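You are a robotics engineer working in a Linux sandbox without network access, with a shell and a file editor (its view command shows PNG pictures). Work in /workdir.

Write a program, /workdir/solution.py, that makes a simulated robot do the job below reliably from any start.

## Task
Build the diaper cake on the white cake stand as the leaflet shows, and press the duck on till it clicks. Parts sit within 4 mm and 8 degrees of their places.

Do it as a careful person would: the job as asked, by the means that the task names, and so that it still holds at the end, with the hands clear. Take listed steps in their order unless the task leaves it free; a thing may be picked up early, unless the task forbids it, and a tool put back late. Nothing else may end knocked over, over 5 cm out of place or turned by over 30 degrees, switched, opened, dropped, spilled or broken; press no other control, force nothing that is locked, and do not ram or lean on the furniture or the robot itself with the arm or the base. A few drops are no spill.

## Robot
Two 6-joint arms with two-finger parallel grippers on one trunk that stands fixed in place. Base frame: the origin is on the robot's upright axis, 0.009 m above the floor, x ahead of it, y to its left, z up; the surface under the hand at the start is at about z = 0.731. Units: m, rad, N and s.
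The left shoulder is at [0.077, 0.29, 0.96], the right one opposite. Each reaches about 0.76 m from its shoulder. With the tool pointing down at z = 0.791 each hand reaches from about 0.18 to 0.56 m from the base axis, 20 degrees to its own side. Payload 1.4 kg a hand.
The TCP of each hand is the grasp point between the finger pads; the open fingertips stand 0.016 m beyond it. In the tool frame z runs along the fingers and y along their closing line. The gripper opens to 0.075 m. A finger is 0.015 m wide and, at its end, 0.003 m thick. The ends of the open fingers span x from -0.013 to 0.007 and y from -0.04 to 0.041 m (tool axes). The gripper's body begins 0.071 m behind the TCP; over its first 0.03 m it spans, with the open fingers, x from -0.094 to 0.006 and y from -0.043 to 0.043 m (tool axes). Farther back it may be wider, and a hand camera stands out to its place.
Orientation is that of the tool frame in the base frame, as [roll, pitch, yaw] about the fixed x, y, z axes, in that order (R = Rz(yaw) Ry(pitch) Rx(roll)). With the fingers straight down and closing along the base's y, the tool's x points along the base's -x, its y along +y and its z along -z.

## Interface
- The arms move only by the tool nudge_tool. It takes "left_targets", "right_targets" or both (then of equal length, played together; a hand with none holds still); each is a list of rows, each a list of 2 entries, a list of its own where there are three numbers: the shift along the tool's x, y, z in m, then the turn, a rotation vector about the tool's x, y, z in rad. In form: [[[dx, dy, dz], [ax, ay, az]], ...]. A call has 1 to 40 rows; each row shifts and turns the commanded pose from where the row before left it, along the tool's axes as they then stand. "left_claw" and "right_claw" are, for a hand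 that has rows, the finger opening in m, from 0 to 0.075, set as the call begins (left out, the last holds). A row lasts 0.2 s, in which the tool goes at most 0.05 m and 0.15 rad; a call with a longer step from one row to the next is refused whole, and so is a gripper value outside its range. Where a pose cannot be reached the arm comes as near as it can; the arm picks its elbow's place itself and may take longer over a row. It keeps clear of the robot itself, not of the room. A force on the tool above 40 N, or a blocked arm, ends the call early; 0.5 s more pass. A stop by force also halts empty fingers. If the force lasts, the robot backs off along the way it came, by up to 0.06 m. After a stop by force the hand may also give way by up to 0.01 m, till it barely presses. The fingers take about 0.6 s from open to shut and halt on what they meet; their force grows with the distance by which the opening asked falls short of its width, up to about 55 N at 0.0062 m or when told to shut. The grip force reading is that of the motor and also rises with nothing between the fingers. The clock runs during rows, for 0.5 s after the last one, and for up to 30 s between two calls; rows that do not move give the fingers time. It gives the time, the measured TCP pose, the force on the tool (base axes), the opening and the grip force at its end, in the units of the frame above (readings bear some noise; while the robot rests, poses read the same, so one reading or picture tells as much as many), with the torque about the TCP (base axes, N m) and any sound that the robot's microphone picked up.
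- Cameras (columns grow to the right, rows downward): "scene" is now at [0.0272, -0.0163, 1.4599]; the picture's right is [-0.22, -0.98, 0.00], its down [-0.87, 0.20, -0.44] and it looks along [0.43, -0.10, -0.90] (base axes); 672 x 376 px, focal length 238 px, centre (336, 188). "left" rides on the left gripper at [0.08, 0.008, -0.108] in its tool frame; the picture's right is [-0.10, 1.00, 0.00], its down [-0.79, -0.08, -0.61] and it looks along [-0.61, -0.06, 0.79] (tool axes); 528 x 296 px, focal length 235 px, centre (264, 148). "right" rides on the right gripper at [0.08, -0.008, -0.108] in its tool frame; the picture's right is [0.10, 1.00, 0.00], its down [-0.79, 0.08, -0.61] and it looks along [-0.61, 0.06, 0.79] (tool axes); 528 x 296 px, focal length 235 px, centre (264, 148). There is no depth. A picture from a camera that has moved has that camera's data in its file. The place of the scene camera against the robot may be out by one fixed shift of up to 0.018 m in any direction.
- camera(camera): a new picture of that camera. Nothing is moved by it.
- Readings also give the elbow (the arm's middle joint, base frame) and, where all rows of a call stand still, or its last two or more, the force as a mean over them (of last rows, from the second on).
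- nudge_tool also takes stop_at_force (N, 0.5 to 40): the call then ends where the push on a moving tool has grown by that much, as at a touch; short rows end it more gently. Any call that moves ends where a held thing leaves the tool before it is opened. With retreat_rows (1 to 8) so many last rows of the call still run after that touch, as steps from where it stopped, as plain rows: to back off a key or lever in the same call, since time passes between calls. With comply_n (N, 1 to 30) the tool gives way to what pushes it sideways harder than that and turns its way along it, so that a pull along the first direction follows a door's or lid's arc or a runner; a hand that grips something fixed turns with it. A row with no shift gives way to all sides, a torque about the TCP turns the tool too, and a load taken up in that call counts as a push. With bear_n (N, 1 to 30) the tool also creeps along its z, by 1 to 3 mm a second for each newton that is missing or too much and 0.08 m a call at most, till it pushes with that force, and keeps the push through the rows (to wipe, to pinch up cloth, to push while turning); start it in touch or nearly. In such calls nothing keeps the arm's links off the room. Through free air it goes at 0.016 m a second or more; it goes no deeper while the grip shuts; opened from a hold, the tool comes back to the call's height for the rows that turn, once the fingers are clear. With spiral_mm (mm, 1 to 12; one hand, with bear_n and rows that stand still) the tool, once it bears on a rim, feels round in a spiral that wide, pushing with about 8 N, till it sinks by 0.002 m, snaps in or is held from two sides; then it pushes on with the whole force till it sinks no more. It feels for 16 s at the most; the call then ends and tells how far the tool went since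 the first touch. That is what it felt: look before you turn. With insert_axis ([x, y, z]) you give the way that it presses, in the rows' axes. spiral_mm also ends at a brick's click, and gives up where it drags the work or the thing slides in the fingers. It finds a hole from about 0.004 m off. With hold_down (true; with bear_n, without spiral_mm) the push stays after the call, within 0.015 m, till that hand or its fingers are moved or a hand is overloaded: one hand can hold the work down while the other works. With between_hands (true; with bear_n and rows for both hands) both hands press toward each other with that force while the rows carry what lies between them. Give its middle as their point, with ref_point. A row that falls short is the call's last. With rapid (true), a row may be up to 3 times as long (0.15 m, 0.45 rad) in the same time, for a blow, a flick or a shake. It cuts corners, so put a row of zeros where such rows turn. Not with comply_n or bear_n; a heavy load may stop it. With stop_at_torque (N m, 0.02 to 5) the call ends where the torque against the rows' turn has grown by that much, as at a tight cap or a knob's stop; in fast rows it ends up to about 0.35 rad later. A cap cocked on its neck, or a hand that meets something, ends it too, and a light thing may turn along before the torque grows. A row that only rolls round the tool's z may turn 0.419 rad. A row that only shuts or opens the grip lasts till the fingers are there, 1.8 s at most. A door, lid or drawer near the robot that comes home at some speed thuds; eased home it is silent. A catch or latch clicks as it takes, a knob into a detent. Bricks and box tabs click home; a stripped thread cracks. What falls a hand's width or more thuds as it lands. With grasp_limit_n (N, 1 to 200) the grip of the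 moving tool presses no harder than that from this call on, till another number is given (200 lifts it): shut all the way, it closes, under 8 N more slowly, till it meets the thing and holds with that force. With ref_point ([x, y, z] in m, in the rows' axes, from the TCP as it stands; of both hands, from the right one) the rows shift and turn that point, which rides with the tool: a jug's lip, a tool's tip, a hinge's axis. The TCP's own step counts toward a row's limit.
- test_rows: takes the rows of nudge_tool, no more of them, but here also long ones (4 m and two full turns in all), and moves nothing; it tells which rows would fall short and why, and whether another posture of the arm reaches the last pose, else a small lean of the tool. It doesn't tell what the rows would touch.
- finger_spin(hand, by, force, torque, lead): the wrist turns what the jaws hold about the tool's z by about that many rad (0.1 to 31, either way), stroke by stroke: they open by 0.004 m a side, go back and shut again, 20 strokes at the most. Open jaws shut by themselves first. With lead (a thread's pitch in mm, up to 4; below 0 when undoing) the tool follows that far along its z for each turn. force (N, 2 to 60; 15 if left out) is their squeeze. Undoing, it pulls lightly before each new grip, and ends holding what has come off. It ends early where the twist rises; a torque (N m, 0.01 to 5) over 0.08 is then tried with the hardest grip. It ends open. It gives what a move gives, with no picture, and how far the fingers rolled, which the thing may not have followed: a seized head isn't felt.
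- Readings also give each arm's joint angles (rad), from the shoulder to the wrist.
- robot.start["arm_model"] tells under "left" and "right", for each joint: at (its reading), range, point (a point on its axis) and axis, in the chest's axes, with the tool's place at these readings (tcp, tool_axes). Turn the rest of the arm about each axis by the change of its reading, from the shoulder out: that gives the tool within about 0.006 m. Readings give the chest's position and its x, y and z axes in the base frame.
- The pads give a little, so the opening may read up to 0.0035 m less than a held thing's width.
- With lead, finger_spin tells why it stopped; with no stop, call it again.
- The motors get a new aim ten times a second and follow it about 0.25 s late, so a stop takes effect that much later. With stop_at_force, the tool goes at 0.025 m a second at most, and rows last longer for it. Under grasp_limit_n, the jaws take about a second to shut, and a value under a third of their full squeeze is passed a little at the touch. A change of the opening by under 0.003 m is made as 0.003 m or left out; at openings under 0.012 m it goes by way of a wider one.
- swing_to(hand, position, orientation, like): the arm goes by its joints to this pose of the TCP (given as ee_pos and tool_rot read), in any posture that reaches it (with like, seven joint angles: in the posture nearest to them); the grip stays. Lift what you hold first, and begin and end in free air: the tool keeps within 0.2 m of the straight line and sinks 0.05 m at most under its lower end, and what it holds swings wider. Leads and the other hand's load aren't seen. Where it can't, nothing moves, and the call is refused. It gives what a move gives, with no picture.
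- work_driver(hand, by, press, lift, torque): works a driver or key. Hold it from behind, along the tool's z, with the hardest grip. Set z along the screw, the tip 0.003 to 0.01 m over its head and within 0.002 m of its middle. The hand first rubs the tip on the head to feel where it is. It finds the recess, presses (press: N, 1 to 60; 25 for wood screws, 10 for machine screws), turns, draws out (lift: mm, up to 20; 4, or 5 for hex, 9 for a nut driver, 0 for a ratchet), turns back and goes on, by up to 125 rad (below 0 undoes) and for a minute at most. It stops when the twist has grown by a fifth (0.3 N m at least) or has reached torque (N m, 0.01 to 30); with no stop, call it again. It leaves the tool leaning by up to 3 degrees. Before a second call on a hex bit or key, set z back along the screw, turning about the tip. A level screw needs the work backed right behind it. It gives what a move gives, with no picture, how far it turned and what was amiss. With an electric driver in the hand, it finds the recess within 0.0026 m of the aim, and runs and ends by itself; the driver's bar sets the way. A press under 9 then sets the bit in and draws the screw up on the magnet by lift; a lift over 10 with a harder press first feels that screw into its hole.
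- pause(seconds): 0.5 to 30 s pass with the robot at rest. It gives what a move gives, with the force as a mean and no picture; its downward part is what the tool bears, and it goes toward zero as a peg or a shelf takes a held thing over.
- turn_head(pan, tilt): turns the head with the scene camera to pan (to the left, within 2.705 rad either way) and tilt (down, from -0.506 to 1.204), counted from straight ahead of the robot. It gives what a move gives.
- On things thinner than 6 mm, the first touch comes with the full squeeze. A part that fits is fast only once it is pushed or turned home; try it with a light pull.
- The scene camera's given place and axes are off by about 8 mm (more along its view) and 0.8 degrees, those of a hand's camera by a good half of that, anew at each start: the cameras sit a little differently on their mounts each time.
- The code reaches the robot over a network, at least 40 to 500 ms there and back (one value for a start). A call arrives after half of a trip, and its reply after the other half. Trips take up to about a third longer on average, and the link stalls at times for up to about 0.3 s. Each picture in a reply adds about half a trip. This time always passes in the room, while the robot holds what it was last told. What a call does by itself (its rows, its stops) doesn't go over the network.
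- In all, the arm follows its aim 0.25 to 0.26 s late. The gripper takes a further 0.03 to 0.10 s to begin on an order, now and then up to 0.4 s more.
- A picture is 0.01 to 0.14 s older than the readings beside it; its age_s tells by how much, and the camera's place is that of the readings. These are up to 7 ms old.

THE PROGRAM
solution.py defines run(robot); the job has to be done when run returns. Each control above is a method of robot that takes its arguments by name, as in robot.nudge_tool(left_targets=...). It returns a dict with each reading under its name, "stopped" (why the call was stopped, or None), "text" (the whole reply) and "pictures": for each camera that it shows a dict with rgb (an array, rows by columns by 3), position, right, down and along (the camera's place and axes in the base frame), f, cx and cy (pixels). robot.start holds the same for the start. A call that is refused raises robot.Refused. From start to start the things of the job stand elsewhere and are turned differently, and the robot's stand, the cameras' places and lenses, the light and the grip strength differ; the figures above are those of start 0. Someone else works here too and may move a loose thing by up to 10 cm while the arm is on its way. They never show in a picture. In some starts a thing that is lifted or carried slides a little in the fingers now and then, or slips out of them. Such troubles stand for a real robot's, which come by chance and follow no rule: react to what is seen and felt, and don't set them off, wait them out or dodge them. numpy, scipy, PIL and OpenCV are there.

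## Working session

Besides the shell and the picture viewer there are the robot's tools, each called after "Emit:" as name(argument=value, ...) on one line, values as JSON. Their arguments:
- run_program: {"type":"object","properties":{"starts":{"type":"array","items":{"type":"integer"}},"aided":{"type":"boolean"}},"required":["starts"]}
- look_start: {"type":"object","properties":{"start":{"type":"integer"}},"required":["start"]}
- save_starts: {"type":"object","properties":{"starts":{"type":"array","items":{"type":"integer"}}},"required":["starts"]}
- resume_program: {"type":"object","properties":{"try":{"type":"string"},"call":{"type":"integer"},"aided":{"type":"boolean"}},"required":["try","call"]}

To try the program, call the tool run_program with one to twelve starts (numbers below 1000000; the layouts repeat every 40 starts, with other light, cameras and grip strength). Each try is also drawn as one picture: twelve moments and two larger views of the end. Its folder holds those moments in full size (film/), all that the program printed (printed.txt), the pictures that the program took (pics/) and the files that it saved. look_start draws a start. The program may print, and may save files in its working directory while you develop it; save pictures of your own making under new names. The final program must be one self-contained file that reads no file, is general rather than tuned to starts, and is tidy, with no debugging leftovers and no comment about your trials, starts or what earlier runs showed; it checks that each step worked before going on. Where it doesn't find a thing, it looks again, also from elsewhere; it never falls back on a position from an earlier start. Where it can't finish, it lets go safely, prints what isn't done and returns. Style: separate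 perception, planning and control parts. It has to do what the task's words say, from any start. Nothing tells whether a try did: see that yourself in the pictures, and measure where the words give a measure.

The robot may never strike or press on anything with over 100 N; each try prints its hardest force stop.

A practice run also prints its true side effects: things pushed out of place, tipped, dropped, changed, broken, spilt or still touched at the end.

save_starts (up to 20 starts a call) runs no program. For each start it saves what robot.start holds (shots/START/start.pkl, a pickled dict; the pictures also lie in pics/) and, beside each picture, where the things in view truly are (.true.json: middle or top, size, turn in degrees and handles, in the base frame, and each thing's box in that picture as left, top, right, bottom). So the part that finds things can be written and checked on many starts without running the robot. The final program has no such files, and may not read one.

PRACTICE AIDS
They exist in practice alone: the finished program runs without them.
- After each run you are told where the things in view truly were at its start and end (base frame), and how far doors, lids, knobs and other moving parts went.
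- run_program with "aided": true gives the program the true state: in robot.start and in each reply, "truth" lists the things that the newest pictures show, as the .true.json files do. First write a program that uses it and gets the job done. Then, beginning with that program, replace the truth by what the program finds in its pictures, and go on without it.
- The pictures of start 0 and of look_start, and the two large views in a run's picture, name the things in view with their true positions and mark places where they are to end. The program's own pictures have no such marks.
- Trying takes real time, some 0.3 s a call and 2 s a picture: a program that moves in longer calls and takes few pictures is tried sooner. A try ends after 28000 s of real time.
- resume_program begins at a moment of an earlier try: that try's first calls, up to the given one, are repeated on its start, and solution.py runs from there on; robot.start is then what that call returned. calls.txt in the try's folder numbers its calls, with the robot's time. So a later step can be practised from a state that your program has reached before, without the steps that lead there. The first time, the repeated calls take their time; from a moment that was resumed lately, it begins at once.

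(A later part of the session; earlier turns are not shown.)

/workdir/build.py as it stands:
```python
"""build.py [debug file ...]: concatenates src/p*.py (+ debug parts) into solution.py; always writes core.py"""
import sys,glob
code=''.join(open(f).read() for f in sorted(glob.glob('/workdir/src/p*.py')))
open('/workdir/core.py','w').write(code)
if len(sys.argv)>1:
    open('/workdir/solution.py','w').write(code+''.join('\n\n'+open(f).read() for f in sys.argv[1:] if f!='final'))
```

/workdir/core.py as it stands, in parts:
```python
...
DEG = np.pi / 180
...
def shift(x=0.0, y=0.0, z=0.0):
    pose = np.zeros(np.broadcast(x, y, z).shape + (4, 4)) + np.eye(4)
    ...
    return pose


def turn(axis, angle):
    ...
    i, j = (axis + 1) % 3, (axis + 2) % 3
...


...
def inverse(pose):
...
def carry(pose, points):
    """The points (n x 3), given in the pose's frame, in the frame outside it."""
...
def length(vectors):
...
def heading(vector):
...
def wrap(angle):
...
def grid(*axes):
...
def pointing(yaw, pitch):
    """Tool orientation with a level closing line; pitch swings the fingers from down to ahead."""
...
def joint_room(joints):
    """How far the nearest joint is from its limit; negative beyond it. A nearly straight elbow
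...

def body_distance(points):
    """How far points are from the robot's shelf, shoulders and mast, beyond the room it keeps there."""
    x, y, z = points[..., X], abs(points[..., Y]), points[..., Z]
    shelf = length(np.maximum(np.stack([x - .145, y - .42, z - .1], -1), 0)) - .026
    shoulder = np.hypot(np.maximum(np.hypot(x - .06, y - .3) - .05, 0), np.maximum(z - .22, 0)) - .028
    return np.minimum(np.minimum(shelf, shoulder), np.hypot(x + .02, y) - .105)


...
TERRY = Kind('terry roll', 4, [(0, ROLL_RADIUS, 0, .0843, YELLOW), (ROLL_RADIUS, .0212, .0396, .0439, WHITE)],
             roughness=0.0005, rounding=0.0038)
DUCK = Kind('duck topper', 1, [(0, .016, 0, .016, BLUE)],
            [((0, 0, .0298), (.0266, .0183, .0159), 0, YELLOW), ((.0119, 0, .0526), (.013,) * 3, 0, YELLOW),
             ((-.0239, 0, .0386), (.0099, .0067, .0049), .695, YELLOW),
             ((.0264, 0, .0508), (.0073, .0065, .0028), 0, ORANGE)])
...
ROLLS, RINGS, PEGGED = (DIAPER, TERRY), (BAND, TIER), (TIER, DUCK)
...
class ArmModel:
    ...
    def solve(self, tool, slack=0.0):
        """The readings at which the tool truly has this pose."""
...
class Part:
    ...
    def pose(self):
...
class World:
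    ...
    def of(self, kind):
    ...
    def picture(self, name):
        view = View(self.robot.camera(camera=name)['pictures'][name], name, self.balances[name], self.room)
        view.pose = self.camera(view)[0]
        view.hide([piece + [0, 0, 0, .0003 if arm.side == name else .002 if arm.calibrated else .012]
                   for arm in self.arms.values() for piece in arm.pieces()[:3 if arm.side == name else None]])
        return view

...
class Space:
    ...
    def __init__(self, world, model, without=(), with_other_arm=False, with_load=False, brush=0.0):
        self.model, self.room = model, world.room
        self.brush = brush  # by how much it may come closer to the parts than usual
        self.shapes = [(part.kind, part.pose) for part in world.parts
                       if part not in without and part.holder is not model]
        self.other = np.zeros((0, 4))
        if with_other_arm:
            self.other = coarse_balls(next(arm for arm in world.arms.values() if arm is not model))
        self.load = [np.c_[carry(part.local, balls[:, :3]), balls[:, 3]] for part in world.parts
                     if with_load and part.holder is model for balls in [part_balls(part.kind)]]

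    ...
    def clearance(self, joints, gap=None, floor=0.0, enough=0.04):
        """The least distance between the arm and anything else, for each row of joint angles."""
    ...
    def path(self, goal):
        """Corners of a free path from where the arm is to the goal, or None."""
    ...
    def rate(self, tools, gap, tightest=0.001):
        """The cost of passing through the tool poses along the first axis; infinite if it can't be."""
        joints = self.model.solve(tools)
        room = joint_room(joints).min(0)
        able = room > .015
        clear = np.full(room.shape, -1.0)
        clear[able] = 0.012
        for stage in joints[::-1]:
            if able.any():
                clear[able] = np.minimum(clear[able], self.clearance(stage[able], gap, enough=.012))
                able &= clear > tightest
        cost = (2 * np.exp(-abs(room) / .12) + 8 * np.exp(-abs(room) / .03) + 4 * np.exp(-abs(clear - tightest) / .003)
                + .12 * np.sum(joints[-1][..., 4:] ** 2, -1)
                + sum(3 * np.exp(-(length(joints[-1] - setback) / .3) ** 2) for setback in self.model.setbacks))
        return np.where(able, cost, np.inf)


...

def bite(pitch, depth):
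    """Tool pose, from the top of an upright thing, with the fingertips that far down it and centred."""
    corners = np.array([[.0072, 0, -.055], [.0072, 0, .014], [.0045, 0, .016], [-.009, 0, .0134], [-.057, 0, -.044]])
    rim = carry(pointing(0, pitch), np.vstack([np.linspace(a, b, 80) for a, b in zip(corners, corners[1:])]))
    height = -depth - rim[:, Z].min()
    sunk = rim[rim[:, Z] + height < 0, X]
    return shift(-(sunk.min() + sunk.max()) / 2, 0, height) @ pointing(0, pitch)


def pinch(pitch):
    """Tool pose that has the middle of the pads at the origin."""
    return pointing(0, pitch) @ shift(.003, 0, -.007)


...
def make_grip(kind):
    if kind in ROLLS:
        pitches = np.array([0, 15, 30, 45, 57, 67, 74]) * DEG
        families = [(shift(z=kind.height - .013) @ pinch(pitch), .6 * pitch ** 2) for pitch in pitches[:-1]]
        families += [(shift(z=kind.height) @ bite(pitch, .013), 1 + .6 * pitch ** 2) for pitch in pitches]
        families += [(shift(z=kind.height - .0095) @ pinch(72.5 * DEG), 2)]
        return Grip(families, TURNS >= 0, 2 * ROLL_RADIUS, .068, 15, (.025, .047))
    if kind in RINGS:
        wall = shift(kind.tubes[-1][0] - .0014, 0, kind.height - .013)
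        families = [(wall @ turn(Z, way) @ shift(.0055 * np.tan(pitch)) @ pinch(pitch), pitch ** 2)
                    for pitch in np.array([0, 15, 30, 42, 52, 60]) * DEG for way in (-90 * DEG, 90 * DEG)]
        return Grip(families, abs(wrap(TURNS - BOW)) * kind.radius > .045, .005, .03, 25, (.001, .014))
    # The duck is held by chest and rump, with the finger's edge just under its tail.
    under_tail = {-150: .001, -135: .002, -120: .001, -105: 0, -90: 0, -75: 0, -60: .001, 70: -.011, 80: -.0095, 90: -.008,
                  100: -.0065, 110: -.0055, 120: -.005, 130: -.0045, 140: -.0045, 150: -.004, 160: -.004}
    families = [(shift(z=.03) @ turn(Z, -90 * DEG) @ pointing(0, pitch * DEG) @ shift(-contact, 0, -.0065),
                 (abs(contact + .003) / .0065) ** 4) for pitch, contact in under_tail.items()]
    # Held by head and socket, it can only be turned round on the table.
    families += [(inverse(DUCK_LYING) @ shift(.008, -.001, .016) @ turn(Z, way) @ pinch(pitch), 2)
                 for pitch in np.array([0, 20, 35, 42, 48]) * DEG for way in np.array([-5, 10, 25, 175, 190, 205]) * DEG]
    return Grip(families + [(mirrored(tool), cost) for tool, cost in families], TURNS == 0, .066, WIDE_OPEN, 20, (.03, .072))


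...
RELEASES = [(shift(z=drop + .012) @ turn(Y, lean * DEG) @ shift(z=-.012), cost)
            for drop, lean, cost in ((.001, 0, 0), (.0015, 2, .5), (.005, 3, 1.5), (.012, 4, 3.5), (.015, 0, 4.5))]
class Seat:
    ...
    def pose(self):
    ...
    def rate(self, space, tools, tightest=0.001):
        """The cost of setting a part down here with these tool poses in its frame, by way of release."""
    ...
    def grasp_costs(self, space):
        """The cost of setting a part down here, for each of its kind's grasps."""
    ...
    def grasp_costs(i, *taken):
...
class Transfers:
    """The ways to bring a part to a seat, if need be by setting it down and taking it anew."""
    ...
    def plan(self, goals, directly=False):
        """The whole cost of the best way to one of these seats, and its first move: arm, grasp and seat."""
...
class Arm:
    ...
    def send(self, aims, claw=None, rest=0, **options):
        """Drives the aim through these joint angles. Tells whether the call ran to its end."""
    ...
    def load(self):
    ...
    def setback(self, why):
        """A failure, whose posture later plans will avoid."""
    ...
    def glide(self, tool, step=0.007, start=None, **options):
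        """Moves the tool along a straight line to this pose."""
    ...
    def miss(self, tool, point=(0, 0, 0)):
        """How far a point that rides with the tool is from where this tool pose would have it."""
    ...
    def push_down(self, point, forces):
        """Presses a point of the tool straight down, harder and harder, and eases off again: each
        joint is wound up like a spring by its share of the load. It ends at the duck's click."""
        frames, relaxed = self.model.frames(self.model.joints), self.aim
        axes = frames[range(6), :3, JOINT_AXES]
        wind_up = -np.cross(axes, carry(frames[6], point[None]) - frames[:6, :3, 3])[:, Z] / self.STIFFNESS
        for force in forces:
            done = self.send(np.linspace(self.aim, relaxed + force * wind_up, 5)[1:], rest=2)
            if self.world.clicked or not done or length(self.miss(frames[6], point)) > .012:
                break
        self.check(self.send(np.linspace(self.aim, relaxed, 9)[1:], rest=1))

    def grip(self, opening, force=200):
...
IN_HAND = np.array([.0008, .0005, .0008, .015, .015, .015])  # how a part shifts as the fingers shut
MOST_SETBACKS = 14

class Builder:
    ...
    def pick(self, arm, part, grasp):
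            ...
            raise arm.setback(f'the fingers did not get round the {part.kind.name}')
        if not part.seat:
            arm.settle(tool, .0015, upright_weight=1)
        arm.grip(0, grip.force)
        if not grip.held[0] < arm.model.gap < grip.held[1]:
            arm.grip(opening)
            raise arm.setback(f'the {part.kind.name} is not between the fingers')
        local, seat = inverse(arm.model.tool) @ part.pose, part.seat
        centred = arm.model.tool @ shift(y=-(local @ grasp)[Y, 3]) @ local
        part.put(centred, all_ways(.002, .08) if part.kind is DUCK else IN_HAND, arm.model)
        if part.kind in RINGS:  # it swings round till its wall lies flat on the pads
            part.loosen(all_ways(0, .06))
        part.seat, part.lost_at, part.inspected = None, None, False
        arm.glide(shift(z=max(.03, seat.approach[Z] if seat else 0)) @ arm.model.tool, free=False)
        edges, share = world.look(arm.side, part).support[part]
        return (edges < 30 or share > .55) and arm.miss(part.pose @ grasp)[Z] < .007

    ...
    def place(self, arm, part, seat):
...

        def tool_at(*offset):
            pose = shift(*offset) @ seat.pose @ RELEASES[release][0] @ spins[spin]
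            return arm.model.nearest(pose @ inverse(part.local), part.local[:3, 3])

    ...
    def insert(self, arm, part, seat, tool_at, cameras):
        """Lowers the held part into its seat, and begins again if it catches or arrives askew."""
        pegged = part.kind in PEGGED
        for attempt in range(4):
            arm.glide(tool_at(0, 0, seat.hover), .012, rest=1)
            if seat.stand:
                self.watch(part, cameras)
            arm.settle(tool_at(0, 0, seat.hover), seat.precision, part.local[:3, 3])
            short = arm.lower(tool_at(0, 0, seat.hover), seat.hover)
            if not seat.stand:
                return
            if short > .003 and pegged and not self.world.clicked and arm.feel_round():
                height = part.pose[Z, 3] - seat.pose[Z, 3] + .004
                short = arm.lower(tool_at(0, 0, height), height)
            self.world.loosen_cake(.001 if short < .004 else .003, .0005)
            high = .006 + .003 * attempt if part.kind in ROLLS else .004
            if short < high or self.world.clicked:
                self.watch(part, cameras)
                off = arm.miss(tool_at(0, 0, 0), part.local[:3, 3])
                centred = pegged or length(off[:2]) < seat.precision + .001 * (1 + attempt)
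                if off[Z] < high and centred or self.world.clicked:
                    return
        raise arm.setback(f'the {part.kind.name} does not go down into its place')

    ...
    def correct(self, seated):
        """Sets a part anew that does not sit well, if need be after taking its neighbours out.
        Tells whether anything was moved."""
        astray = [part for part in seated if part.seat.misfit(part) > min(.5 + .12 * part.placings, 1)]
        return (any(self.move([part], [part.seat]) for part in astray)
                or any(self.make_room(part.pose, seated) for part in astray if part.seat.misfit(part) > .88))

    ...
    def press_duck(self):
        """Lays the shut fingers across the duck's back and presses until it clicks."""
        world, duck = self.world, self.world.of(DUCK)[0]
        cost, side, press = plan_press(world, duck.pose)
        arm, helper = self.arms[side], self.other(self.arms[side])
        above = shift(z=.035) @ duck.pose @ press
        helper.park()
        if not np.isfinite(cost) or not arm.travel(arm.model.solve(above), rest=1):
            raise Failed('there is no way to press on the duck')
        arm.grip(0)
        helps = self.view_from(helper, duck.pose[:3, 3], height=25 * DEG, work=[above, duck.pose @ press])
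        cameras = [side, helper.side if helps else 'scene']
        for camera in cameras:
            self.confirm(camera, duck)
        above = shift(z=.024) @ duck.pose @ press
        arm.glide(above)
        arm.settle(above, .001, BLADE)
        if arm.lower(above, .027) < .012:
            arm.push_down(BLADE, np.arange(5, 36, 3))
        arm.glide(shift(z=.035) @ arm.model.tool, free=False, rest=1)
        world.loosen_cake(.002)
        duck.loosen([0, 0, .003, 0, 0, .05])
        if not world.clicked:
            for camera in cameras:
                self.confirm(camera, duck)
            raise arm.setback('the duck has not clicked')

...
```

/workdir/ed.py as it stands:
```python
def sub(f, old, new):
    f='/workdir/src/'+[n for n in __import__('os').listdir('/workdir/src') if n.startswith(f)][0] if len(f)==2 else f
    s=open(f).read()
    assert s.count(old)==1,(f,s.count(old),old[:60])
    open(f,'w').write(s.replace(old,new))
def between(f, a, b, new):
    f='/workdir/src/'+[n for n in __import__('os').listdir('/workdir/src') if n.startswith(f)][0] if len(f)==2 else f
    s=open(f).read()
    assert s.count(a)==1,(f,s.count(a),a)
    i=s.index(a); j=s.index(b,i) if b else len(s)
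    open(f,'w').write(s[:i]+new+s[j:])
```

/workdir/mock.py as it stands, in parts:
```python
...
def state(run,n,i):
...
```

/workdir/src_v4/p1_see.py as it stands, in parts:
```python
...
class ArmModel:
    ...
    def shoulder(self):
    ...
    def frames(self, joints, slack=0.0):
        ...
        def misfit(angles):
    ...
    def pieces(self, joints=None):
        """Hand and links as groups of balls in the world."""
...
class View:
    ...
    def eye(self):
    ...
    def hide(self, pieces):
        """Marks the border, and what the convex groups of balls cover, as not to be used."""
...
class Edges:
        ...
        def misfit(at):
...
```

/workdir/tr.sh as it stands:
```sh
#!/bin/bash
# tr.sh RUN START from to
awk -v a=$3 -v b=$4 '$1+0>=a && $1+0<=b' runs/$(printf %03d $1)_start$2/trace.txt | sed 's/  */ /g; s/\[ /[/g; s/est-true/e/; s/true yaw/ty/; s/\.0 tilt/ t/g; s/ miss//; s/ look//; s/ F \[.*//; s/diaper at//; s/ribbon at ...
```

View /workdir/v/a.png

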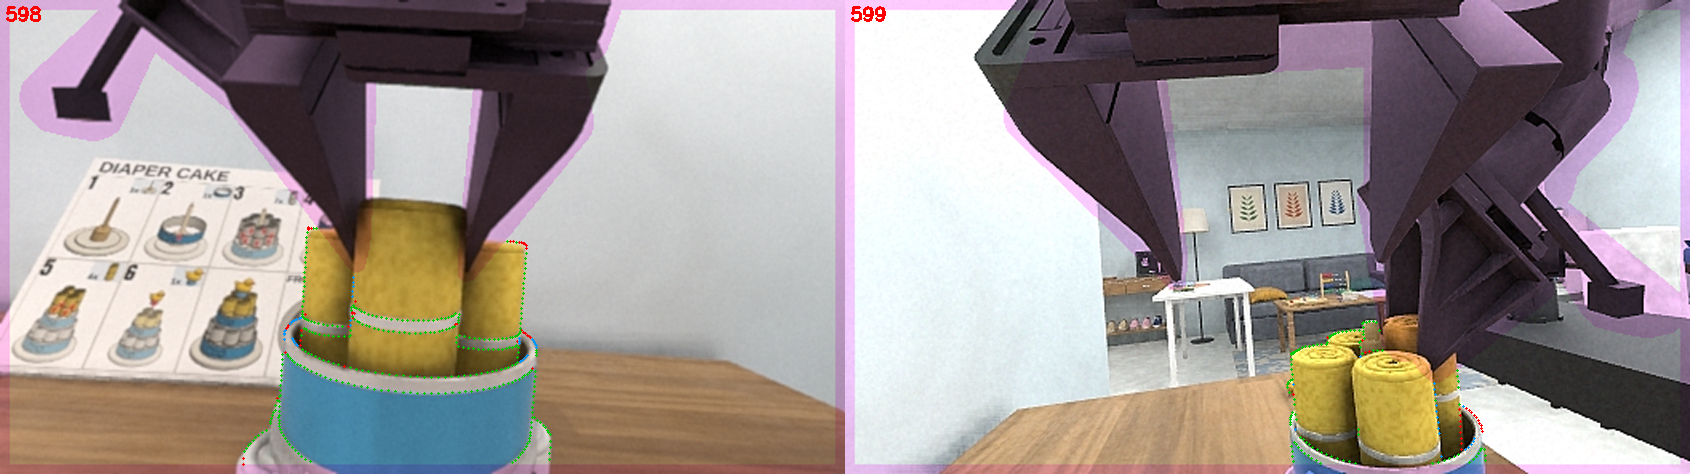

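```bash
cd /workdir && grep -E "FAILED|RELEASED|PICK|!!|BOW" runs/022_start20/trace.txt | grep -E "duck" | sed 's/est-true/e/; s/ t=.*//'  | cut -c1-170; n=$(grep -m1 "did not lie" runs/022_start20/trace.txt | cut -d' ' -f1); ./tr.sh 22 20 $((n-19)) $n | cut -c1-130
```

```text
579 BOW True duck t at [ -38.9 -308.8   17. ] yaw 91 tilt 105.9 e [ 1.1 -0.8 -0. ] true yaw 91.0 tilt 107
579 PICK right duck topper [ 478. -362.   17.] pitch 8 q [-0.2  1.   1.1  1.1 -0.1 -0.2]
601 RELEASED misfit 0.71 duck t at [ -35.5 -309.9   17. ] yaw 94 tilt 105.9 e [-0.5 -1.9 -0. ] true yaw 94.0 tilt 107
601 FAILED the duck topper did not lie well in the hand
603 BOW True duck t at [ -35.2 -309.8   17. ] yaw 94 tilt 105.9 e [-0.2 -1.8 -0. ] true yaw 94.0 tilt 107
603 PICK right duck topper [ 481. -363.   17.] pitch 8 q [-0.2  1.1  1.1  1.1 -0.1 -0.3]
625 RELEASED misfit 0.50 duck t at [ -36.8 -309.5   17. ] yaw 98 tilt 105.9 e [ 0.2 -3.5 -0. ] true yaw 98.0 tilt 107
625 FAILED the duck topper did not lie well in the hand
627 BOW True duck t at [ -36.6 -308.8   17. ] yaw 98 tilt 105.9 e [ 0.4 -2.8 -0. ] true yaw 98.0 tilt 107
627 PICK right duck topper [ 480. -361.   17.] pitch 8 q [-0.2  1.1  1.1  1.1 -0.1 -0.3]
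649 RELEASED misfit 0.59 duck t at [ -38.3 -307.6   17. ] yaw 103 tilt 105.9 e [-0.3 -2.6 -0. ] true yaw 103.0 tilt 107
649 FAILED the duck topper did not lie well in the hand
651 BOW True duck t at [ -37.8 -307.3   17. ] yaw 103 tilt 105.9 e [ 0.2 -2.3 -0. ] true yaw 103.0 tilt 107
651 PICK right duck topper [ 479. -360.   17.] pitch 8 q [-0.1  1.1  1.1  1.1 -0.1 -0.4]
670 RELEASED misfit 0.75 duck t at [ -38.8 -306.3   17. ] yaw 109 tilt 105.9 e [ 0.2 -1.3 -0. ] true yaw 109.0 tilt 107
670 FAILED the duck topper did not lie well in the hand
672 BOW True duck t at [ -38.6 -306.1   17. ] yaw 109 tilt 105.9 e [ 0.4 -1.1 -0. ] true yaw 109.0 tilt 107
672 PICK right duck topper [ 478. -359.   17.] pitch 8 q [-0.1  1.   1.1  1.1 -0.1 -0.5]
698 RELEASED misfit 1.58 duck t at [ -42.1 -300.8   17. ] yaw 111 tilt 105.9 e [ 0.9 -1.8 -0. ] true yaw 113.0 tilt 101
698 FAILED the duck topper did not lie well in the hand
700 BOW True duck t at [ -42.1 -300.6   17. ] yaw 111 tilt 105.9 e [ 0.9 -1.6 -0. ] true yaw 113.0 tilt 101
700 PICK right duck topper [ 474. -354.   17.] pitch 8 q [-0.1  1.   1.2  1.1 -0.1 -0.5]
736 RELEASED misfit 0.03 duck t at [  0.   -0.1 233. ] yaw 138 tilt 0.0 e [ 1.  -0.1 -1. ] true yaw 139.0 tilt 0
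742 BOW True duck t at [  0.   -0.2 233. ] yaw 139 tilt 0.0 e [ 1.  -0.2 -1. ] true yaw 139.0 tilt 0
582 right all 262 0.99 part 145 0.99  [-39.6 -309.6 17. ] yaw 91 tilt 105.9 e [0.4 -1.6 -0. ] ty 91 t 107
583 glide [0.1 -1. -0.7] z 53
583 settle [0.1 -1. -0.7]
584 glide [1.6 0.4 1.7] z 43
585 glide [1. 0.5 1. ] z 33
586 glide [-0.6 0.1 0.1] z 28
587 glide [-2.6 0.4 -1.1] z 25
590 settle [-0.5 0.4 0.2]
591 grip (0, 20) 0.0523 16.0
592 glide [3.9 -1. 1.1] z 55
593 right all 223 1.00 part 124 0.99  [-35.8 -309.9 46.7] yaw 94 tilt 107.1 e [0.2 -1.9 -1.3] ty 94 t 107
594 glide [1.3 0.1 -0.6] z 43
595 glide [-0.8 -0.6 -0.3] z 33
596 glide [0.2 0.1 0.8] z 28
597 glide [1.5 -0.5 0.3] z 25
598 grip (np.float64(0.09),) 0.075 0.1
599 glide [2.7 0.1 -0.6] z 49
600 glide [0.4 0.9 0.1] z 82
601 right all 263 0.99 part 143 0.99  [-35.5 -309.9 17. ] yaw 94 tilt 105.9 e [-0.5 -1.9 -0. ] ty 94 t 107
601 RELEASED misfit 0.71  [-35.5 -309.9 17. ] yaw 94 tilt 105.9 e [-0.5 -1.9 -0. ] ty 94 t 107
601 FAILED the duck topper did not lie well in the hand
```

```bash
cd /workdir && cat > t_dy.py <<'E'
from tools import *
import glob,re
for run in map(int,sys.argv[1:]):
  for d in sorted(glob.glob(f'runs/{run:03d}_*')):
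    log,L=pickle.load(open(d+'/log.pkl','rb'))
    tr=[l.split(None,1) for l in open(d+'/trace.txt') if l[0].isdigit()];o=[]
    e=[int(a) for a,b in tr if b.startswith('RELEASED') and 'duck' in b]
    if not e: continue
    band=None
    for l in L:
        T={t['name']:t for t in l[-1]}
        if 'ribbon band' in T: band=T['ribbon band']['yaw']
        if l[0]>e[-1]-6 and 'duck topper' in T:
            E=dict(l[4]);x=(round(wrap((T['duck topper']['yaw']-band)*DEG)/DEG),round(wrap(heading(E['duck topper'][:3,0])-heading(E['ribbon band'][:3,0]))/DEG))
            if not o or o[-1][1:]!=x: o.append((l[0]-e[-1],*x))
    side=[k for n,kw,_ in log if n=='nudge_tool' for k in kw if k.endswith('claw') and kw[k]==0][-1]
    print(d[5:],side[0],' '.join(f'{a}:{b}/{c}' for a,b,c in o))
E
python t_dy.py 21 22
```

```text
021_start11 r -5:0/0 0:0/1 3:0/2 10:0/1
021_start12 r -5:2/0 -1:2/1 3:2/2
021_start13 l -5:0/0
021_start14 r -5:0/0 -1:1/1 3:1/0 11:1/1
021_start15 r -5:2/0 -1:1/1 3:1/0 10:1/1
021_start16 r -5:4/0 -1:4/2 10:4/3
021_start28 l -5:0/7 -1:2/3 0:2/4 3:2/3
021_start34 l -5:2/0 -1:1/1 3:1/0
021_start6 l -5:3/1 -1:1/1 3:1/2 10:1/1
021_start8 l -5:3/0
021_start9 l -5:-1/0 -1:-1/-1 0:-1/0 3:-1/-1
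022_start17 l -5:-1/0
022_start18 r -5:0/0 0:0/1 3:0/0
022_start19 r -5:3/1 6:3/0 32:3/1 37:7/1 37:7/2 42:7/3
022_start20 r -5:1/0 3:1/1
022_start23 r -5:2/0 -1:1/1 3:1/0 6:1/1
022_start26 r -5:2/0 -1:2/1 0:2/0 3:2/2 10:2/1
022_start30 r -5:1/0 -1:2/0 3:2/-1
022_start31 r -5:4/0 -1:4/2 3:4/4 10:4/3
022_start32 r -5:2/0 -1:4/1 3:4/5 11:4/4
022_start33 r -5:0/0 -1:1/2 3:1/3 34:1/2 35:1/3
022_start35 r -5:2/0 -1:2/1 3:2/0 7:2/1
```

```bash
cd /workdir && cat > /tmp/t.py <<'E'
import sys; sys.path.insert(0,'/workdir')
from mock import *
np.set_printoptions(precision=2,suppress=True,linewidth=200)
b=state(22,20,601);w=b.world;p=w.of(DUCK)[0];T=Transfers(w,p);seat=b.seats[DUCK][0]
for m in w.arms.values(): m.setbacks=[]
T=Transfers(w,p)
c,side,g,s=T.plan([seat]);print(c,side,s is seat,np.flatnonzero((abs(T.grip.tools[:,0]-g)<1e-9).all((1,2))))
m=w.arms[side];sp=T.spaces[1]
print('take',T.take[1,:17,0],T.take[1,47:64,0]);L=seat.grasp_costs(sp);print('leave',L[:17,0],L[47:64,0])
for a in (-6,-3,0,3,6):
    P=shift(*p.middle)@turn(Z,a*DEG)@shift(*-p.middle)@p.pose;g2=inverse(P)@p.pose@g
    j=m.solve(np.array([shift(*seat.approach)@seat.pose@g2,seat.pose@g2]));print(a,j[1],joint_room(j),sp.clearance(j,.072)*1e3,seat.rate(sp,g2[None],-.002), (P@g-p.pose@g)[2,3])
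E
python /tmp/t.py;  ./tr.sh 22 20 700 722 | cut -c1-130 | grep -v glide
```

```text
4.701145703652269 right True [10]
take [ inf  inf  inf  inf  inf  inf  inf  inf  inf  inf 1.63 1.71 2.74 3.89  inf  inf  inf] [inf inf inf inf inf inf inf inf inf inf inf inf inf inf inf inf inf]
leave [ inf  inf  inf  inf  inf  inf  inf 0.13 0.14 0.19 3.07  inf  inf  inf  inf  inf  inf] [inf inf inf inf inf inf inf inf inf inf inf inf inf inf inf inf inf]
-6 [ 0.33  0.53  2.33 -1.47 -0.5  -0.05] [0.19 0.06] [32.31 10.4 ] [[2.3]] 0.0
-3 [ 0.33  0.54  2.32 -1.48 -0.51  0.01] [0.18 0.05] [31.91 12.48] [[2.59]] 0.0
0 [ 0.32  0.55  2.32 -1.49 -0.52  0.06] [0.17 0.04] [31.65 14.57] [[3.]] 0.0
3 [ 0.31  0.55  2.31 -1.49 -0.53  0.12] [0.16 0.04] [30.83 12.73] [[3.58]] 0.0
6 [ 0.31  0.56  2.3  -1.5  -0.54  0.17] [0.15 0.03] [30.26 10.29] [[4.39]] 0.0
700 scene all 417 0.97 part 70 0.99  [-42.1 -300.6 17. ] yaw 111 tilt 105.9 e [0.9 -1.6 -0. ] ty 113 t 101
700 scene all 0 0.00 
700 BOW True  [-42.1 -300.6 17. ] yaw 111 tilt 105.9 e [0.9 -1.6 -0. ] ty 113 t 101
700 PICK right duck topper [474. -354. 17.] pitch 8 q [-0.1 1. 1.2 1.1 -0.1 -0.5] t=1514 cpu=111
702 scene all 404 0.97 part 60 0.95  [-42.7 -300.5 17. ] yaw 111 tilt 105.9 e [0.3 -1.5 -0. ] ty 113 t 101
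703 right all 284 0.88 part 142 0.83  [-42.3 -300.5 17. ] yaw 111 tilt 105.9 e [0.7 -1.5 -0. ] ty 113 t 101
707 settle [-0.1 -1.1 -0.4]
712 settle [1. 0.3 -1. ]
713 grip (0, 20) 0.0489 16.6
715 right all 234 0.96 part 105 1.00  [-42.8 -297.3 43.8] yaw 129 tilt 102.4 e [1.2 -1.3 -1.2] ty 129 t 102
715 PLACE cake [0. 0. 200.2] yaw 139
719 scene all 281 0.97 part 5 0.80  [-1.4 -0.4 260.2] yaw 138 tilt 0.8 e [0.6 -0.4 1.2] ty 137 t 1
720 right all 163 0.87 part 75 0.75  [-1.4 0.2 258.7] yaw 136 tilt 1.6 e [0.6 0.2 -0.3] ty 137 t 1
721 left all 85 0.93 part 0 0.00  [-1.4 0.2 258.7] yaw 136 tilt 1.6 e [0.6 -0.8 -0.3] ty 138 t 1
```

```bash
cd /workdir && cat > t_pr.py <<'E'
from tools import *
import glob
for run in map(int,sys.argv[1:]):
  for d in sorted(glob.glob(f'runs/{run:03d}_*')):
    log,L=pickle.load(open(d+'/log.pkl','rb'))
    tr=[l.split(None,1) for l in open(d+'/trace.txt') if l[0].isdigit()];o=[]
    e=[int(a) for a,b in tr if b.startswith('RELEASED') and 'duck' in b]
    if not e: continue
    last=0
    for i,(n,kw,r) in enumerate(log):
        if i>e[-1] and n=='nudge_tool':
            s='left' if 'left_targets' in kw else 'right';rows=np.array(kw[s+'_targets'])
            if len(rows)==6 and abs(rows[-2:]).max()==0 and abs(rows[0]-rows[3]).max()<2e-3:
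                if i!=last+1: p0=np.array(log[i-1][2][s+'_ee_pos']);o.append('|')
                last=i;dp=(np.array(r[s+'_ee_pos'])-p0)*1e3
                o.append(f"{r[s+'_contact_force'][2]:.0f}N({length(dp[:2]):.0f},{dp[2]:.0f})"+('*' if r.get('heard') else ''))
    print(d[5:],*o)
E
python t_pr.py 21 22
```

```text
021_start11 | 7N(1,-2) 8N(1,-3) 11N(1,-6) 14N(1,-8)*
021_start12 | 6N(0,-2) 9N(1,-3) 11N(1,-3) 14N(1,-5) 16N(2,-6)*
021_start13 | 6N(1,-3) 8N(1,-5) 11N(2,-7) 13N(3,-10)*
021_start14 | 6N(1,-2) 10N(0,-4) 11N(1,-7)*
021_start15 | 7N(0,-2) 8N(1,-2) 11N(1,-5)*
021_start16 | 6N(1,-2) 8N(1,-5)*
021_start28 | 6N(1,-3) 9N(2,-4) 11N(2,-8) 13N(2,-10)*
021_start34 | 6N(0,-4) 9N(1,-5) 12N(0,-7) 14N(1,-9)*
021_start6 | 7N(0,-2) 8N(0,-4)*
021_start8 | 4N(1,-5) 9N(1,-7) 11N(2,-9) 13N(2,-12)*
021_start9 | 6N(1,-2) 9N(1,-4) 11N(2,-6) 14N(3,-7) 16N(3,-10) 20N(4,-13)*
022_start17 | 5N(0,-2) 8N(1,-3) 10N(1,-4) 14N(1,-5) 15N(2,-6) 17N(2,-10)*
022_start18 | 6N(0,-2) 8N(0,-3) 11N(1,-6) 13N(1,-7) 16N(3,-11)*
022_start19 | 6N(1,-3) 9N(2,-5) 12N(2,-8) 14N(3,-10) 16N(2,-14) | 6N(0,-2) 8N(1,-3) 11N(1,-4) 13N(1,-6) 16N(2,-7) 17N(2,-11)*
022_start20 | 5N(2,-2) 8N(2,-3) 10N(2,-7)*
022_start23 | 7N(1,-2) 9N(1,-3) 10N(2,-6) 12N(2,-8)*
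022_start26 | 6N(1,-2) 8N(3,-4) 10N(3,-7) 13N(4,-9)*
022_start30 | 6N(0,-1) 10N(0,-2) 11N(0,-5)*
022_start31 | 6N(0,-2) 9N(1,-3) 13N(1,-5) 14N(1,-6) 17N(1,-8) 18N(2,-12)*
022_start32 | 6N(0,-2) 9N(1,-3) 11N(1,-6)*
022_start33 | 6N(1,-4) 8N(1,-5) 10N(1,-7) 12N(2,-8) 14N(3,-12) | 7N(0,-2) 8N(1,-3) 12N(1,-5) 14N(2,-7) 15N(3,-9) 16N(3,-14)*
022_start35 | 6N(0,-3) 8N(1,-4) 11N(1,-7) 14N(1,-9)*
```

```bash
cd /workdir && cat > /tmp/e.py <<'E'
import sys; sys.path.insert(0,'/workdir')
from ed import *
# shelf
sub('p0','''

def body_distance(points):''','''SHELF_BALLS = grid(np.linspace(-.08, .155, 20), np.linspace(-.432, .432, 40), [-.094], [.004])  # z from the shoulders


def body_distance(points):''')
sub('p2','''        view.hide([piece + [0, 0, 0, .0003 if arm.side == name else .002 if arm.calibrated else .012]
                   for arm in self.arms.values() for piece in arm.pieces()[:3 if arm.side == name else None]])
''','''        pieces = [piece + [0, 0, 0, .0003 if arm.side == name else .002 if arm.calibrated else .012]
                  for arm in self.arms.values() for piece in arm.pieces()[:3 if arm.side == name else None]]
        if view.eye[X] < SHELF_BALLS[:, X].max():
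            pieces.append(SHELF_BALLS + [0, 0, self.arms['left'].shoulder[Z, 3], 0])
        view.hide(pieces)
''')
# shy grips
between('p3','def bite(pitch, depth):','def pinch(pitch):','''def bite(pitch, depth, reach=np.inf):
    """Tool pose, from the top of an upright thing, with the fingertips that far down it. They are
    centred on its axis, but reach past it by no more than that."""
    corners = np.array([[.0072, 0, -.055], [.0072, 0, .014], [.0045, 0, .016], [-.009, 0, .0134], [-.057, 0, -.044]])
    rim = carry(pointing(0, pitch), np.vstack([np.linspace(a, b, 80) for a, b in zip(corners, corners[1:])]))
    height = -depth - rim[:, Z].min()
    sunk = rim[rim[:, Z] + height < 0, X]
    return shift(min(np.ptp(sunk) / 2, reach) - sunk.max(), 0, height) @ pointing(0, pitch)


''')
sub('p3','''        families += [(shift(z=kind.height - .0095) @ pinch(72.5 * DEG), 2)]
''','''        families += [(shift(z=kind.height - .0095) @ pinch(72.5 * DEG), 2)]
        if kind is TERRY:  # the last one is held from where its neighbours stand
            families += [(shift(z=kind.height) @ bite(pitch, .019, .0055), .7 + .6 * pitch ** 2) for pitch in pitches[2:-1]]
''')
# joint allowance
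sub('p3','able = room > .015\n','able = room > .015 - 20 * self.brush\n')
sub('p3','''        cost = (2 * np.exp(-abs(room) / .12) + 8 * np.exp(-abs(room) / .03) +''','''        cost = (2 * np.exp(-room / .12) + 8 * np.exp(-room / .03) +''')
sub('p3','# by how much it may come closer to the parts than usual',"# it may come closer than usual to the parts, and so to its joints' limits")
# press
sub('p4','''            done = self.send(np.linspace(self.aim, relaxed + force * wind_up, 5)[1:], rest=2)
            if self.world.clicked or not done or length(self.miss(frames[6], point)) > .012:
''','''            before = self.model.tool
            done = self.send(np.linspace(self.aim, relaxed + force * wind_up, 5)[1:], rest=2)
            if self.world.clicked or not done or length(self.miss(before, point)) > .008:
''')
sub('p5','''            raise arm.setback('the duck has not clicked')''','''            duck.inspected = False
            raise arm.setback('the duck has not clicked')''')
sub('p5','''        astray = [part for part in seated if part.seat.misfit(part) > min(.5 + .12 * part.placings, 1)]
''','''        crowded = len(seated) > 3 and len(seated) == seated[0].kind.count  # then a new grasp disturbs the others
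        astray = [part for part in seated if part.seat.misfit(part) > min(.5 + .12 * (part.placings + crowded), 1)]
''')
sub('p5','part.seat.misfit(part) > .88','part.seat.misfit(part) > .8')
# escalate the release
sub('p5','''        def tool_at(*offset):
            pose = shift(*offset) @ seat.pose @ RELEASES[release][0] @ spins[spin]
''','''        def tool_at(*offset, roomier=0):
            pose = shift(*offset) @ seat.pose @ RELEASES[max(release, min(release + roomier, 3))][0] @ spins[spin]
''')
between('p5','''        """Lowers the held part into its seat, and begins again''','''            arm.glide(tool_at(0, 0, seat.hover), .012, rest=1)''','''        """Lowers the held part into its seat, and begins again if it catches or arrives askew.
        A roll that has caught leans further outward the next time."""
        pegged, catches = part.kind in PEGGED, 0
        for attempt in range(4):
            tool_at = functools.partial(tool_at, roomier=catches * (part.kind in ROLLS))
''')
sub('p5','''            high = .006 + .003 * attempt if part.kind in ROLLS else .004
''','''            high = .006 + .002 * attempt if part.kind in ROLLS else .004
            catches += short > .004
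''')
E
python /tmp/e.py; python build.py dbg.py e7.py; sed -n 440,560p src/p1_see.py; cat > /tmp/t.py <<'E'
import sys; sys.path.insert(0,'/workdir')
from mock import *
np.set_printoptions(precision=1,suppress=True,linewidth=200)
for n,i in ((17,631),(33,628)):
    b=state(22,n,i);w=b.world
    for m in w.arms.values(): m.setbacks=[]
    for p in w.of(TERRY): print(round(p.seat.misfit(p),2),p.placings,[Transfers(w,p,brush=x).take.min().round(1) for x in (0,.001,.002)],end='; ')
    print();T=Transfers(w,p)
    print(p.seat.rate(T.spaces[1],T.grip.tools).min(-1)+T.grip.costs[:,0])
E
python /tmp/t.py
```

```text
    edges, shares = np.reshape([support.get(part, (0, 0)) for part in parts], (-1, 2)).T
    return edges.sum(), edges @ shares / max(edges.sum(), 1)


def presence(view, shape, shapes):
    """The share of the shape that is in sight, its whole area in pixels, and the shares of what is
    in sight that have its colours and that are bare wood."""
    kind, pose = shape
    middle = pose[:3] @ [0, 0, kind.height / 2, 1]
    if view.depth(middle) < .05:
        return 0.0, 0.0, 0.0, 0.0
    steps, step = np.linspace(*np.array([-1.3, 1.3]) * kind.size * view.focal / view.depth(middle), 41, retstep=True)
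    pixels = view.project(middle) + grid(steps, steps)
    depth, colours = cast_rays(view.eye, view.rays(pixels), [shape])
    coloured = np.isin(colours, (WHITE, BLUE, YELLOW))
    in_sight = coloured & view.shows(pixels) & (depth <= cast_rays(view.eye, view.rays(pixels), shapes)[0])
    if not in_sight.any():
        return 0.0, 0.0, 0.0, 0.0
    row, column = view.index(pixels[in_sight])
    return (in_sight.sum() / coloured.sum(), coloured.sum() * step ** 2,
            view.colours[row, column, colours[in_sight]].mean(), view.colours[row, column, WOOD].mean())


BOW_TURNS = round_angles(360)


def bow_evidence(view, shape, shapes):
    """For each turn of a ring, how well the view shows its bow: from the side as blue that stands
    out from the ribbon, from the front as a relief on it."""
    kind, pose = shape
    width, height = view.size
    depth, colours = (a.reshape(width, height).T
                      for a in cast_rays(view.eye, view.rays(grid(range(width), range(height))), shapes))
    half_width, proud, middle, half_height = BOW_SIZES[kind]
    bows = pose @ turn(Z, BOW_TURNS + BOW) @ shift(kind.tubes[-1][1], 0, middle)

    out, along, up = grid(np.linspace(-.0004, proud, 5), np.linspace(-1, 1, 61), np.linspace(-1, 1, 15)).T
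    points = carry(bows, np.c_[out, half_width * along, up * (.004 + (half_height - .004) * abs(along))])
    row, column = view.index(view.project(points))
    pixels = np.sort(np.where(view.depth(points) < depth[row, column], row * width + column, 0))
    gain = (3 * view.colours[..., BLUE] - 1).clip(-1, 1) * (view.hidden == 0) * ~ndimage.binary_dilation(colours == BLUE)
    standing_out = np.sum(gain.ravel()[pixels[:, 1:]] * (np.diff(pixels) > 0), 1)

    wing = [[.004, .002], [half_width + .001, .0095], [half_width + .001, -.0095], [.004, -.002], [.004, .002]]
    corners = np.c_[np.full(10, proud + .0005), np.vstack([wing, np.multiply(wing, [-1, 1])])]
    points = carry(bows, np.vstack([np.linspace(a, b, 10, endpoint=False) for a, b in zip(corners, corners[1:])]))
    steps = np.diff(view.project(points), axis=1)
    pixels = view.project(points[:, 1:]) - steps / 2
    ribbon = ndimage.binary_erosion((colours == BLUE) & (view.hidden == 0), iterations=2)
    slopes = np.dstack(np.gradient(np.log(cv2.GaussianBlur(view.rgb.sum(2), (0, 0), .7) + 30)))
    grain = np.median(np.r_[length(slopes[ribbon]), .01]) + .001
    rise = abs(np.sum(sample(slopes, pixels) * steps * [1, -1], -1)) / (grain * length(steps) + 1e-9)
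    in_sight = ribbon[view.index(pixels)] & (view.depth(points[:, 1:]) < depth[view.index(pixels)])
    frontal = np.interp(abs(heading(carry(inverse(bows), view.eye[None])[:, 0])), [45 * DEG, 65 * DEG], [1, 0])
    relief = frontal * np.sum((6 * np.tanh(rise / 6) - 1.8) * length(steps) * in_sight, 1)
    return ndimage.gaussian_filter1d(np.maximum(standing_out + relief, -15), 1.2, mode='wrap')


def best_motion(view, shapes, motions):
    """The number of the rigid motion of the shapes that best lays their outlines on the picture."""
    edges = Edges(view, shapes)
    pixels, normals, (first, second) = edges.pixels[edges.bold], edges.normals[edges.bold], edges.colours[edges.bold].T
    rays = view.rays(np.r_[pixels - 3 * normals, pixels + 3 * normals])
    points = view.eye + rays * np.tile(edges.depth[edges.bold], 2)[:, None]
    right, wrong = np.r_[first, second], np.r_[second, first]
    scores = []
    for motion in motions:
        row, column = view.index(view.project(carry(motion, points)))
        scores.append(np.sum((view.colours[row, column, right] - view.colours[row, column, wrong])
                             * (view.hidden[row, column] == 0)))
    return np.argmax(scores)


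def rough_turn(view, shapes):
    """The turn of the camera that best lays the outlines on the picture."""
    turns = grid(np.arange(-.15, .151, .015), np.arange(-.15, .151, .015), np.arange(-.1, .11, .05)) @ view.pose[:3, :3].T
    return turns[best_motion(view, shapes, (view.pose @ inverse(displaced(view.pose, [0, 0, 0, *each])) for each in turns))]


FINGER_CONTOUR = np.array([[6.5, 23.3, -55.3], [7.5, 19.5, -46], [7.2, 6.2, -14], [7.1, 1.6, 13],
                           [4.5, .2, 16], [-9, 0, 13.4], [-57.3, 2.3, -43.8]]) / 1000


def finger_contour(gap):
    """Points and tangents of the fingers' contour as the hand's own camera sees it."""
    points, tangents = [], []
    for sign in (1, -1):
        corners = (FINGER_CONTOUR + [0, gap / 2, 0]) * [1, sign, 1]
        for start, end, count in zip(corners, corners[1:], (6, 14, 6, 1, 3, 10)[:6 if gap > .03 else 4]):
            points.append(start + (.05 + .9 * (np.arange(count)[:, None] + .5) / count) * (end - start))
            tangents.append(np.tile(sign * (end - start), (count, 1)))
    return np.vstack(points), np.vstack(tangents)


def fit_mount(told, shots):
    """The hand camera's true pose in the tool frame, from (view, finger gap) pairs."""
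    scale, step = all_ways(.0035, .005), np.zeros(6)
    contours = [finger_contour(gap) for _, gap in shots]

    def project(view, points, at):
        view.pose = displaced(told, at * scale)
        return view.project(points)

    for reach in (24, 14, 8, 5, 3):
        matches = []
        for (view, _), (points, tangents) in zip(shots, contours):
            pixels = project(view, points, step)
            along = project(view, points + 1e-3 * tangents, step) - pixels
            normals = along[:, ::-1] * [-1, 1] / length(along)[:, None]
            offsets = np.arange(-reach - 2, reach + 2.1, .25)
            grey = sample(view.rgb.mean(2), pixels[:, None] + offsets[:, None] * normals[:, None])
            rise = np.maximum(grey[:, 12:-4] - grey[:, 4:-12], 0) * soft_step((85 - grey[:, :-16]) / 10)
            weight = rise ** 2 * (abs(np.arange(rise.shape[1]) - rise.argmax(1)[:, None]) < 8)
            found = pixels + normals * (weight @ offsets[8:-8] / (weight.sum(1) + 1e-9))[:, None]
            matches.append((view, points, found, normals * (rise.max(1) > 15)[:, None]))

        def misfit(at):
            return np.concatenate([np.sum((project(v, p, at) - f) * n, 1) / .4 for v, p, f, n in matches] + [at])

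        step = least_squares(misfit, step, loss='soft_l1', f_scale=max(1, reach / 3)).x
    return displaced(told, step * scale)
0.23 1 [np.float64(inf), np.float64(inf), np.float64(4.4)]; 0.59 1 [np.float64(3.0), np.float64(2.4), np.float64(2.0)]; 0.32 1 [np.float64(5.4), np.float64(4.7), np.float64(4.3)]; 0.21 1 [np.float64(3.2), np.float64(2.6), np.float64(2.2)]; 
[[ inf  inf  inf  4.   4.6  inf  inf  inf  inf  inf  inf  inf  inf  inf  2.2  2.3  2.8  3.3]
 [ inf  inf  4.1  2.7  3.2  3.5  inf  inf  4.7  inf  inf  inf  inf  4.6  2.   2.2  2.5  2.9]
 [ inf  inf  3.7  3.2  3.6  3.9  inf  inf  4.   5.6  7.1  inf  inf  5.   3.   3.4  3.3  3.6]
 [ inf  inf  4.7  4.8  5.2  5.5  inf  inf  5.3  5.4  6.1  inf  inf  6.3  5.1  5.1  5.3  5.5]
 [ inf  inf  inf  8.2  9.   inf  inf  inf  7.3  7.   8.3  9.5  9.6 10.3  8.2  7.3  7.6  8.6]]
0.43 1 [np.float64(3.1), np.float64(2.6), np.float64(2.2)]; 0.47 1 [np.float64(inf), np.float64(inf), np.float64(4.4)]; 0.36 1 [np.float64(4.1), np.float64(3.3), np.float64(2.7)]; 0.92 1 [np.float64(4.1), np.float64(3.2), np.float64(2.6)]; 
[[inf inf inf inf inf inf inf inf inf inf inf inf inf inf 2.3 2.6 3.  3.6]
 [inf inf 4.6 3.  3.6 3.9 inf 4.9 5.1 inf inf inf inf 5.  2.1 2.3 2.7 3.1]
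 [inf inf 3.9 3.4 3.9 4.2 inf 4.  4.2 6.1 inf inf inf 5.3 3.2 3.1 3.5 3.8]
 [inf 5.4 4.9 5.  5.4 5.7 inf 5.7 5.2 5.5 6.4 inf inf 6.5 4.8 5.3 5.5 5.4]
 [inf 8.7 8.4 8.8 inf inf inf 7.3 6.8 7.2 8.6 9.5 9.6 inf 7.4 7.5 7.9 9. ]]
```

```bash
cd /workdir && cat > /tmp/e.py <<'E'
import sys; sys.path.insert(0,'/workdir')
from ed import *
sub('p5','''        centred = arm.model.tool @ shift(y=-(local @ grasp)[Y, 3]) @ local
''','''        centred = arm.model.tool @ shift(y=-(local @ grasp)[Y, 3]) @ local @ turn(Z, DUCK_TWIST * (part.kind is DUCK))
''')
sub('p5','''MOST_SETBACKS = 14''','''DUCK_TWIST = 2 * DEG  # the duck also turns a little then
MOST_SETBACKS = 14''')
E
python /tmp/e.py; python build.py dbg.py e7.py; echo ok
```

```text
ok
```

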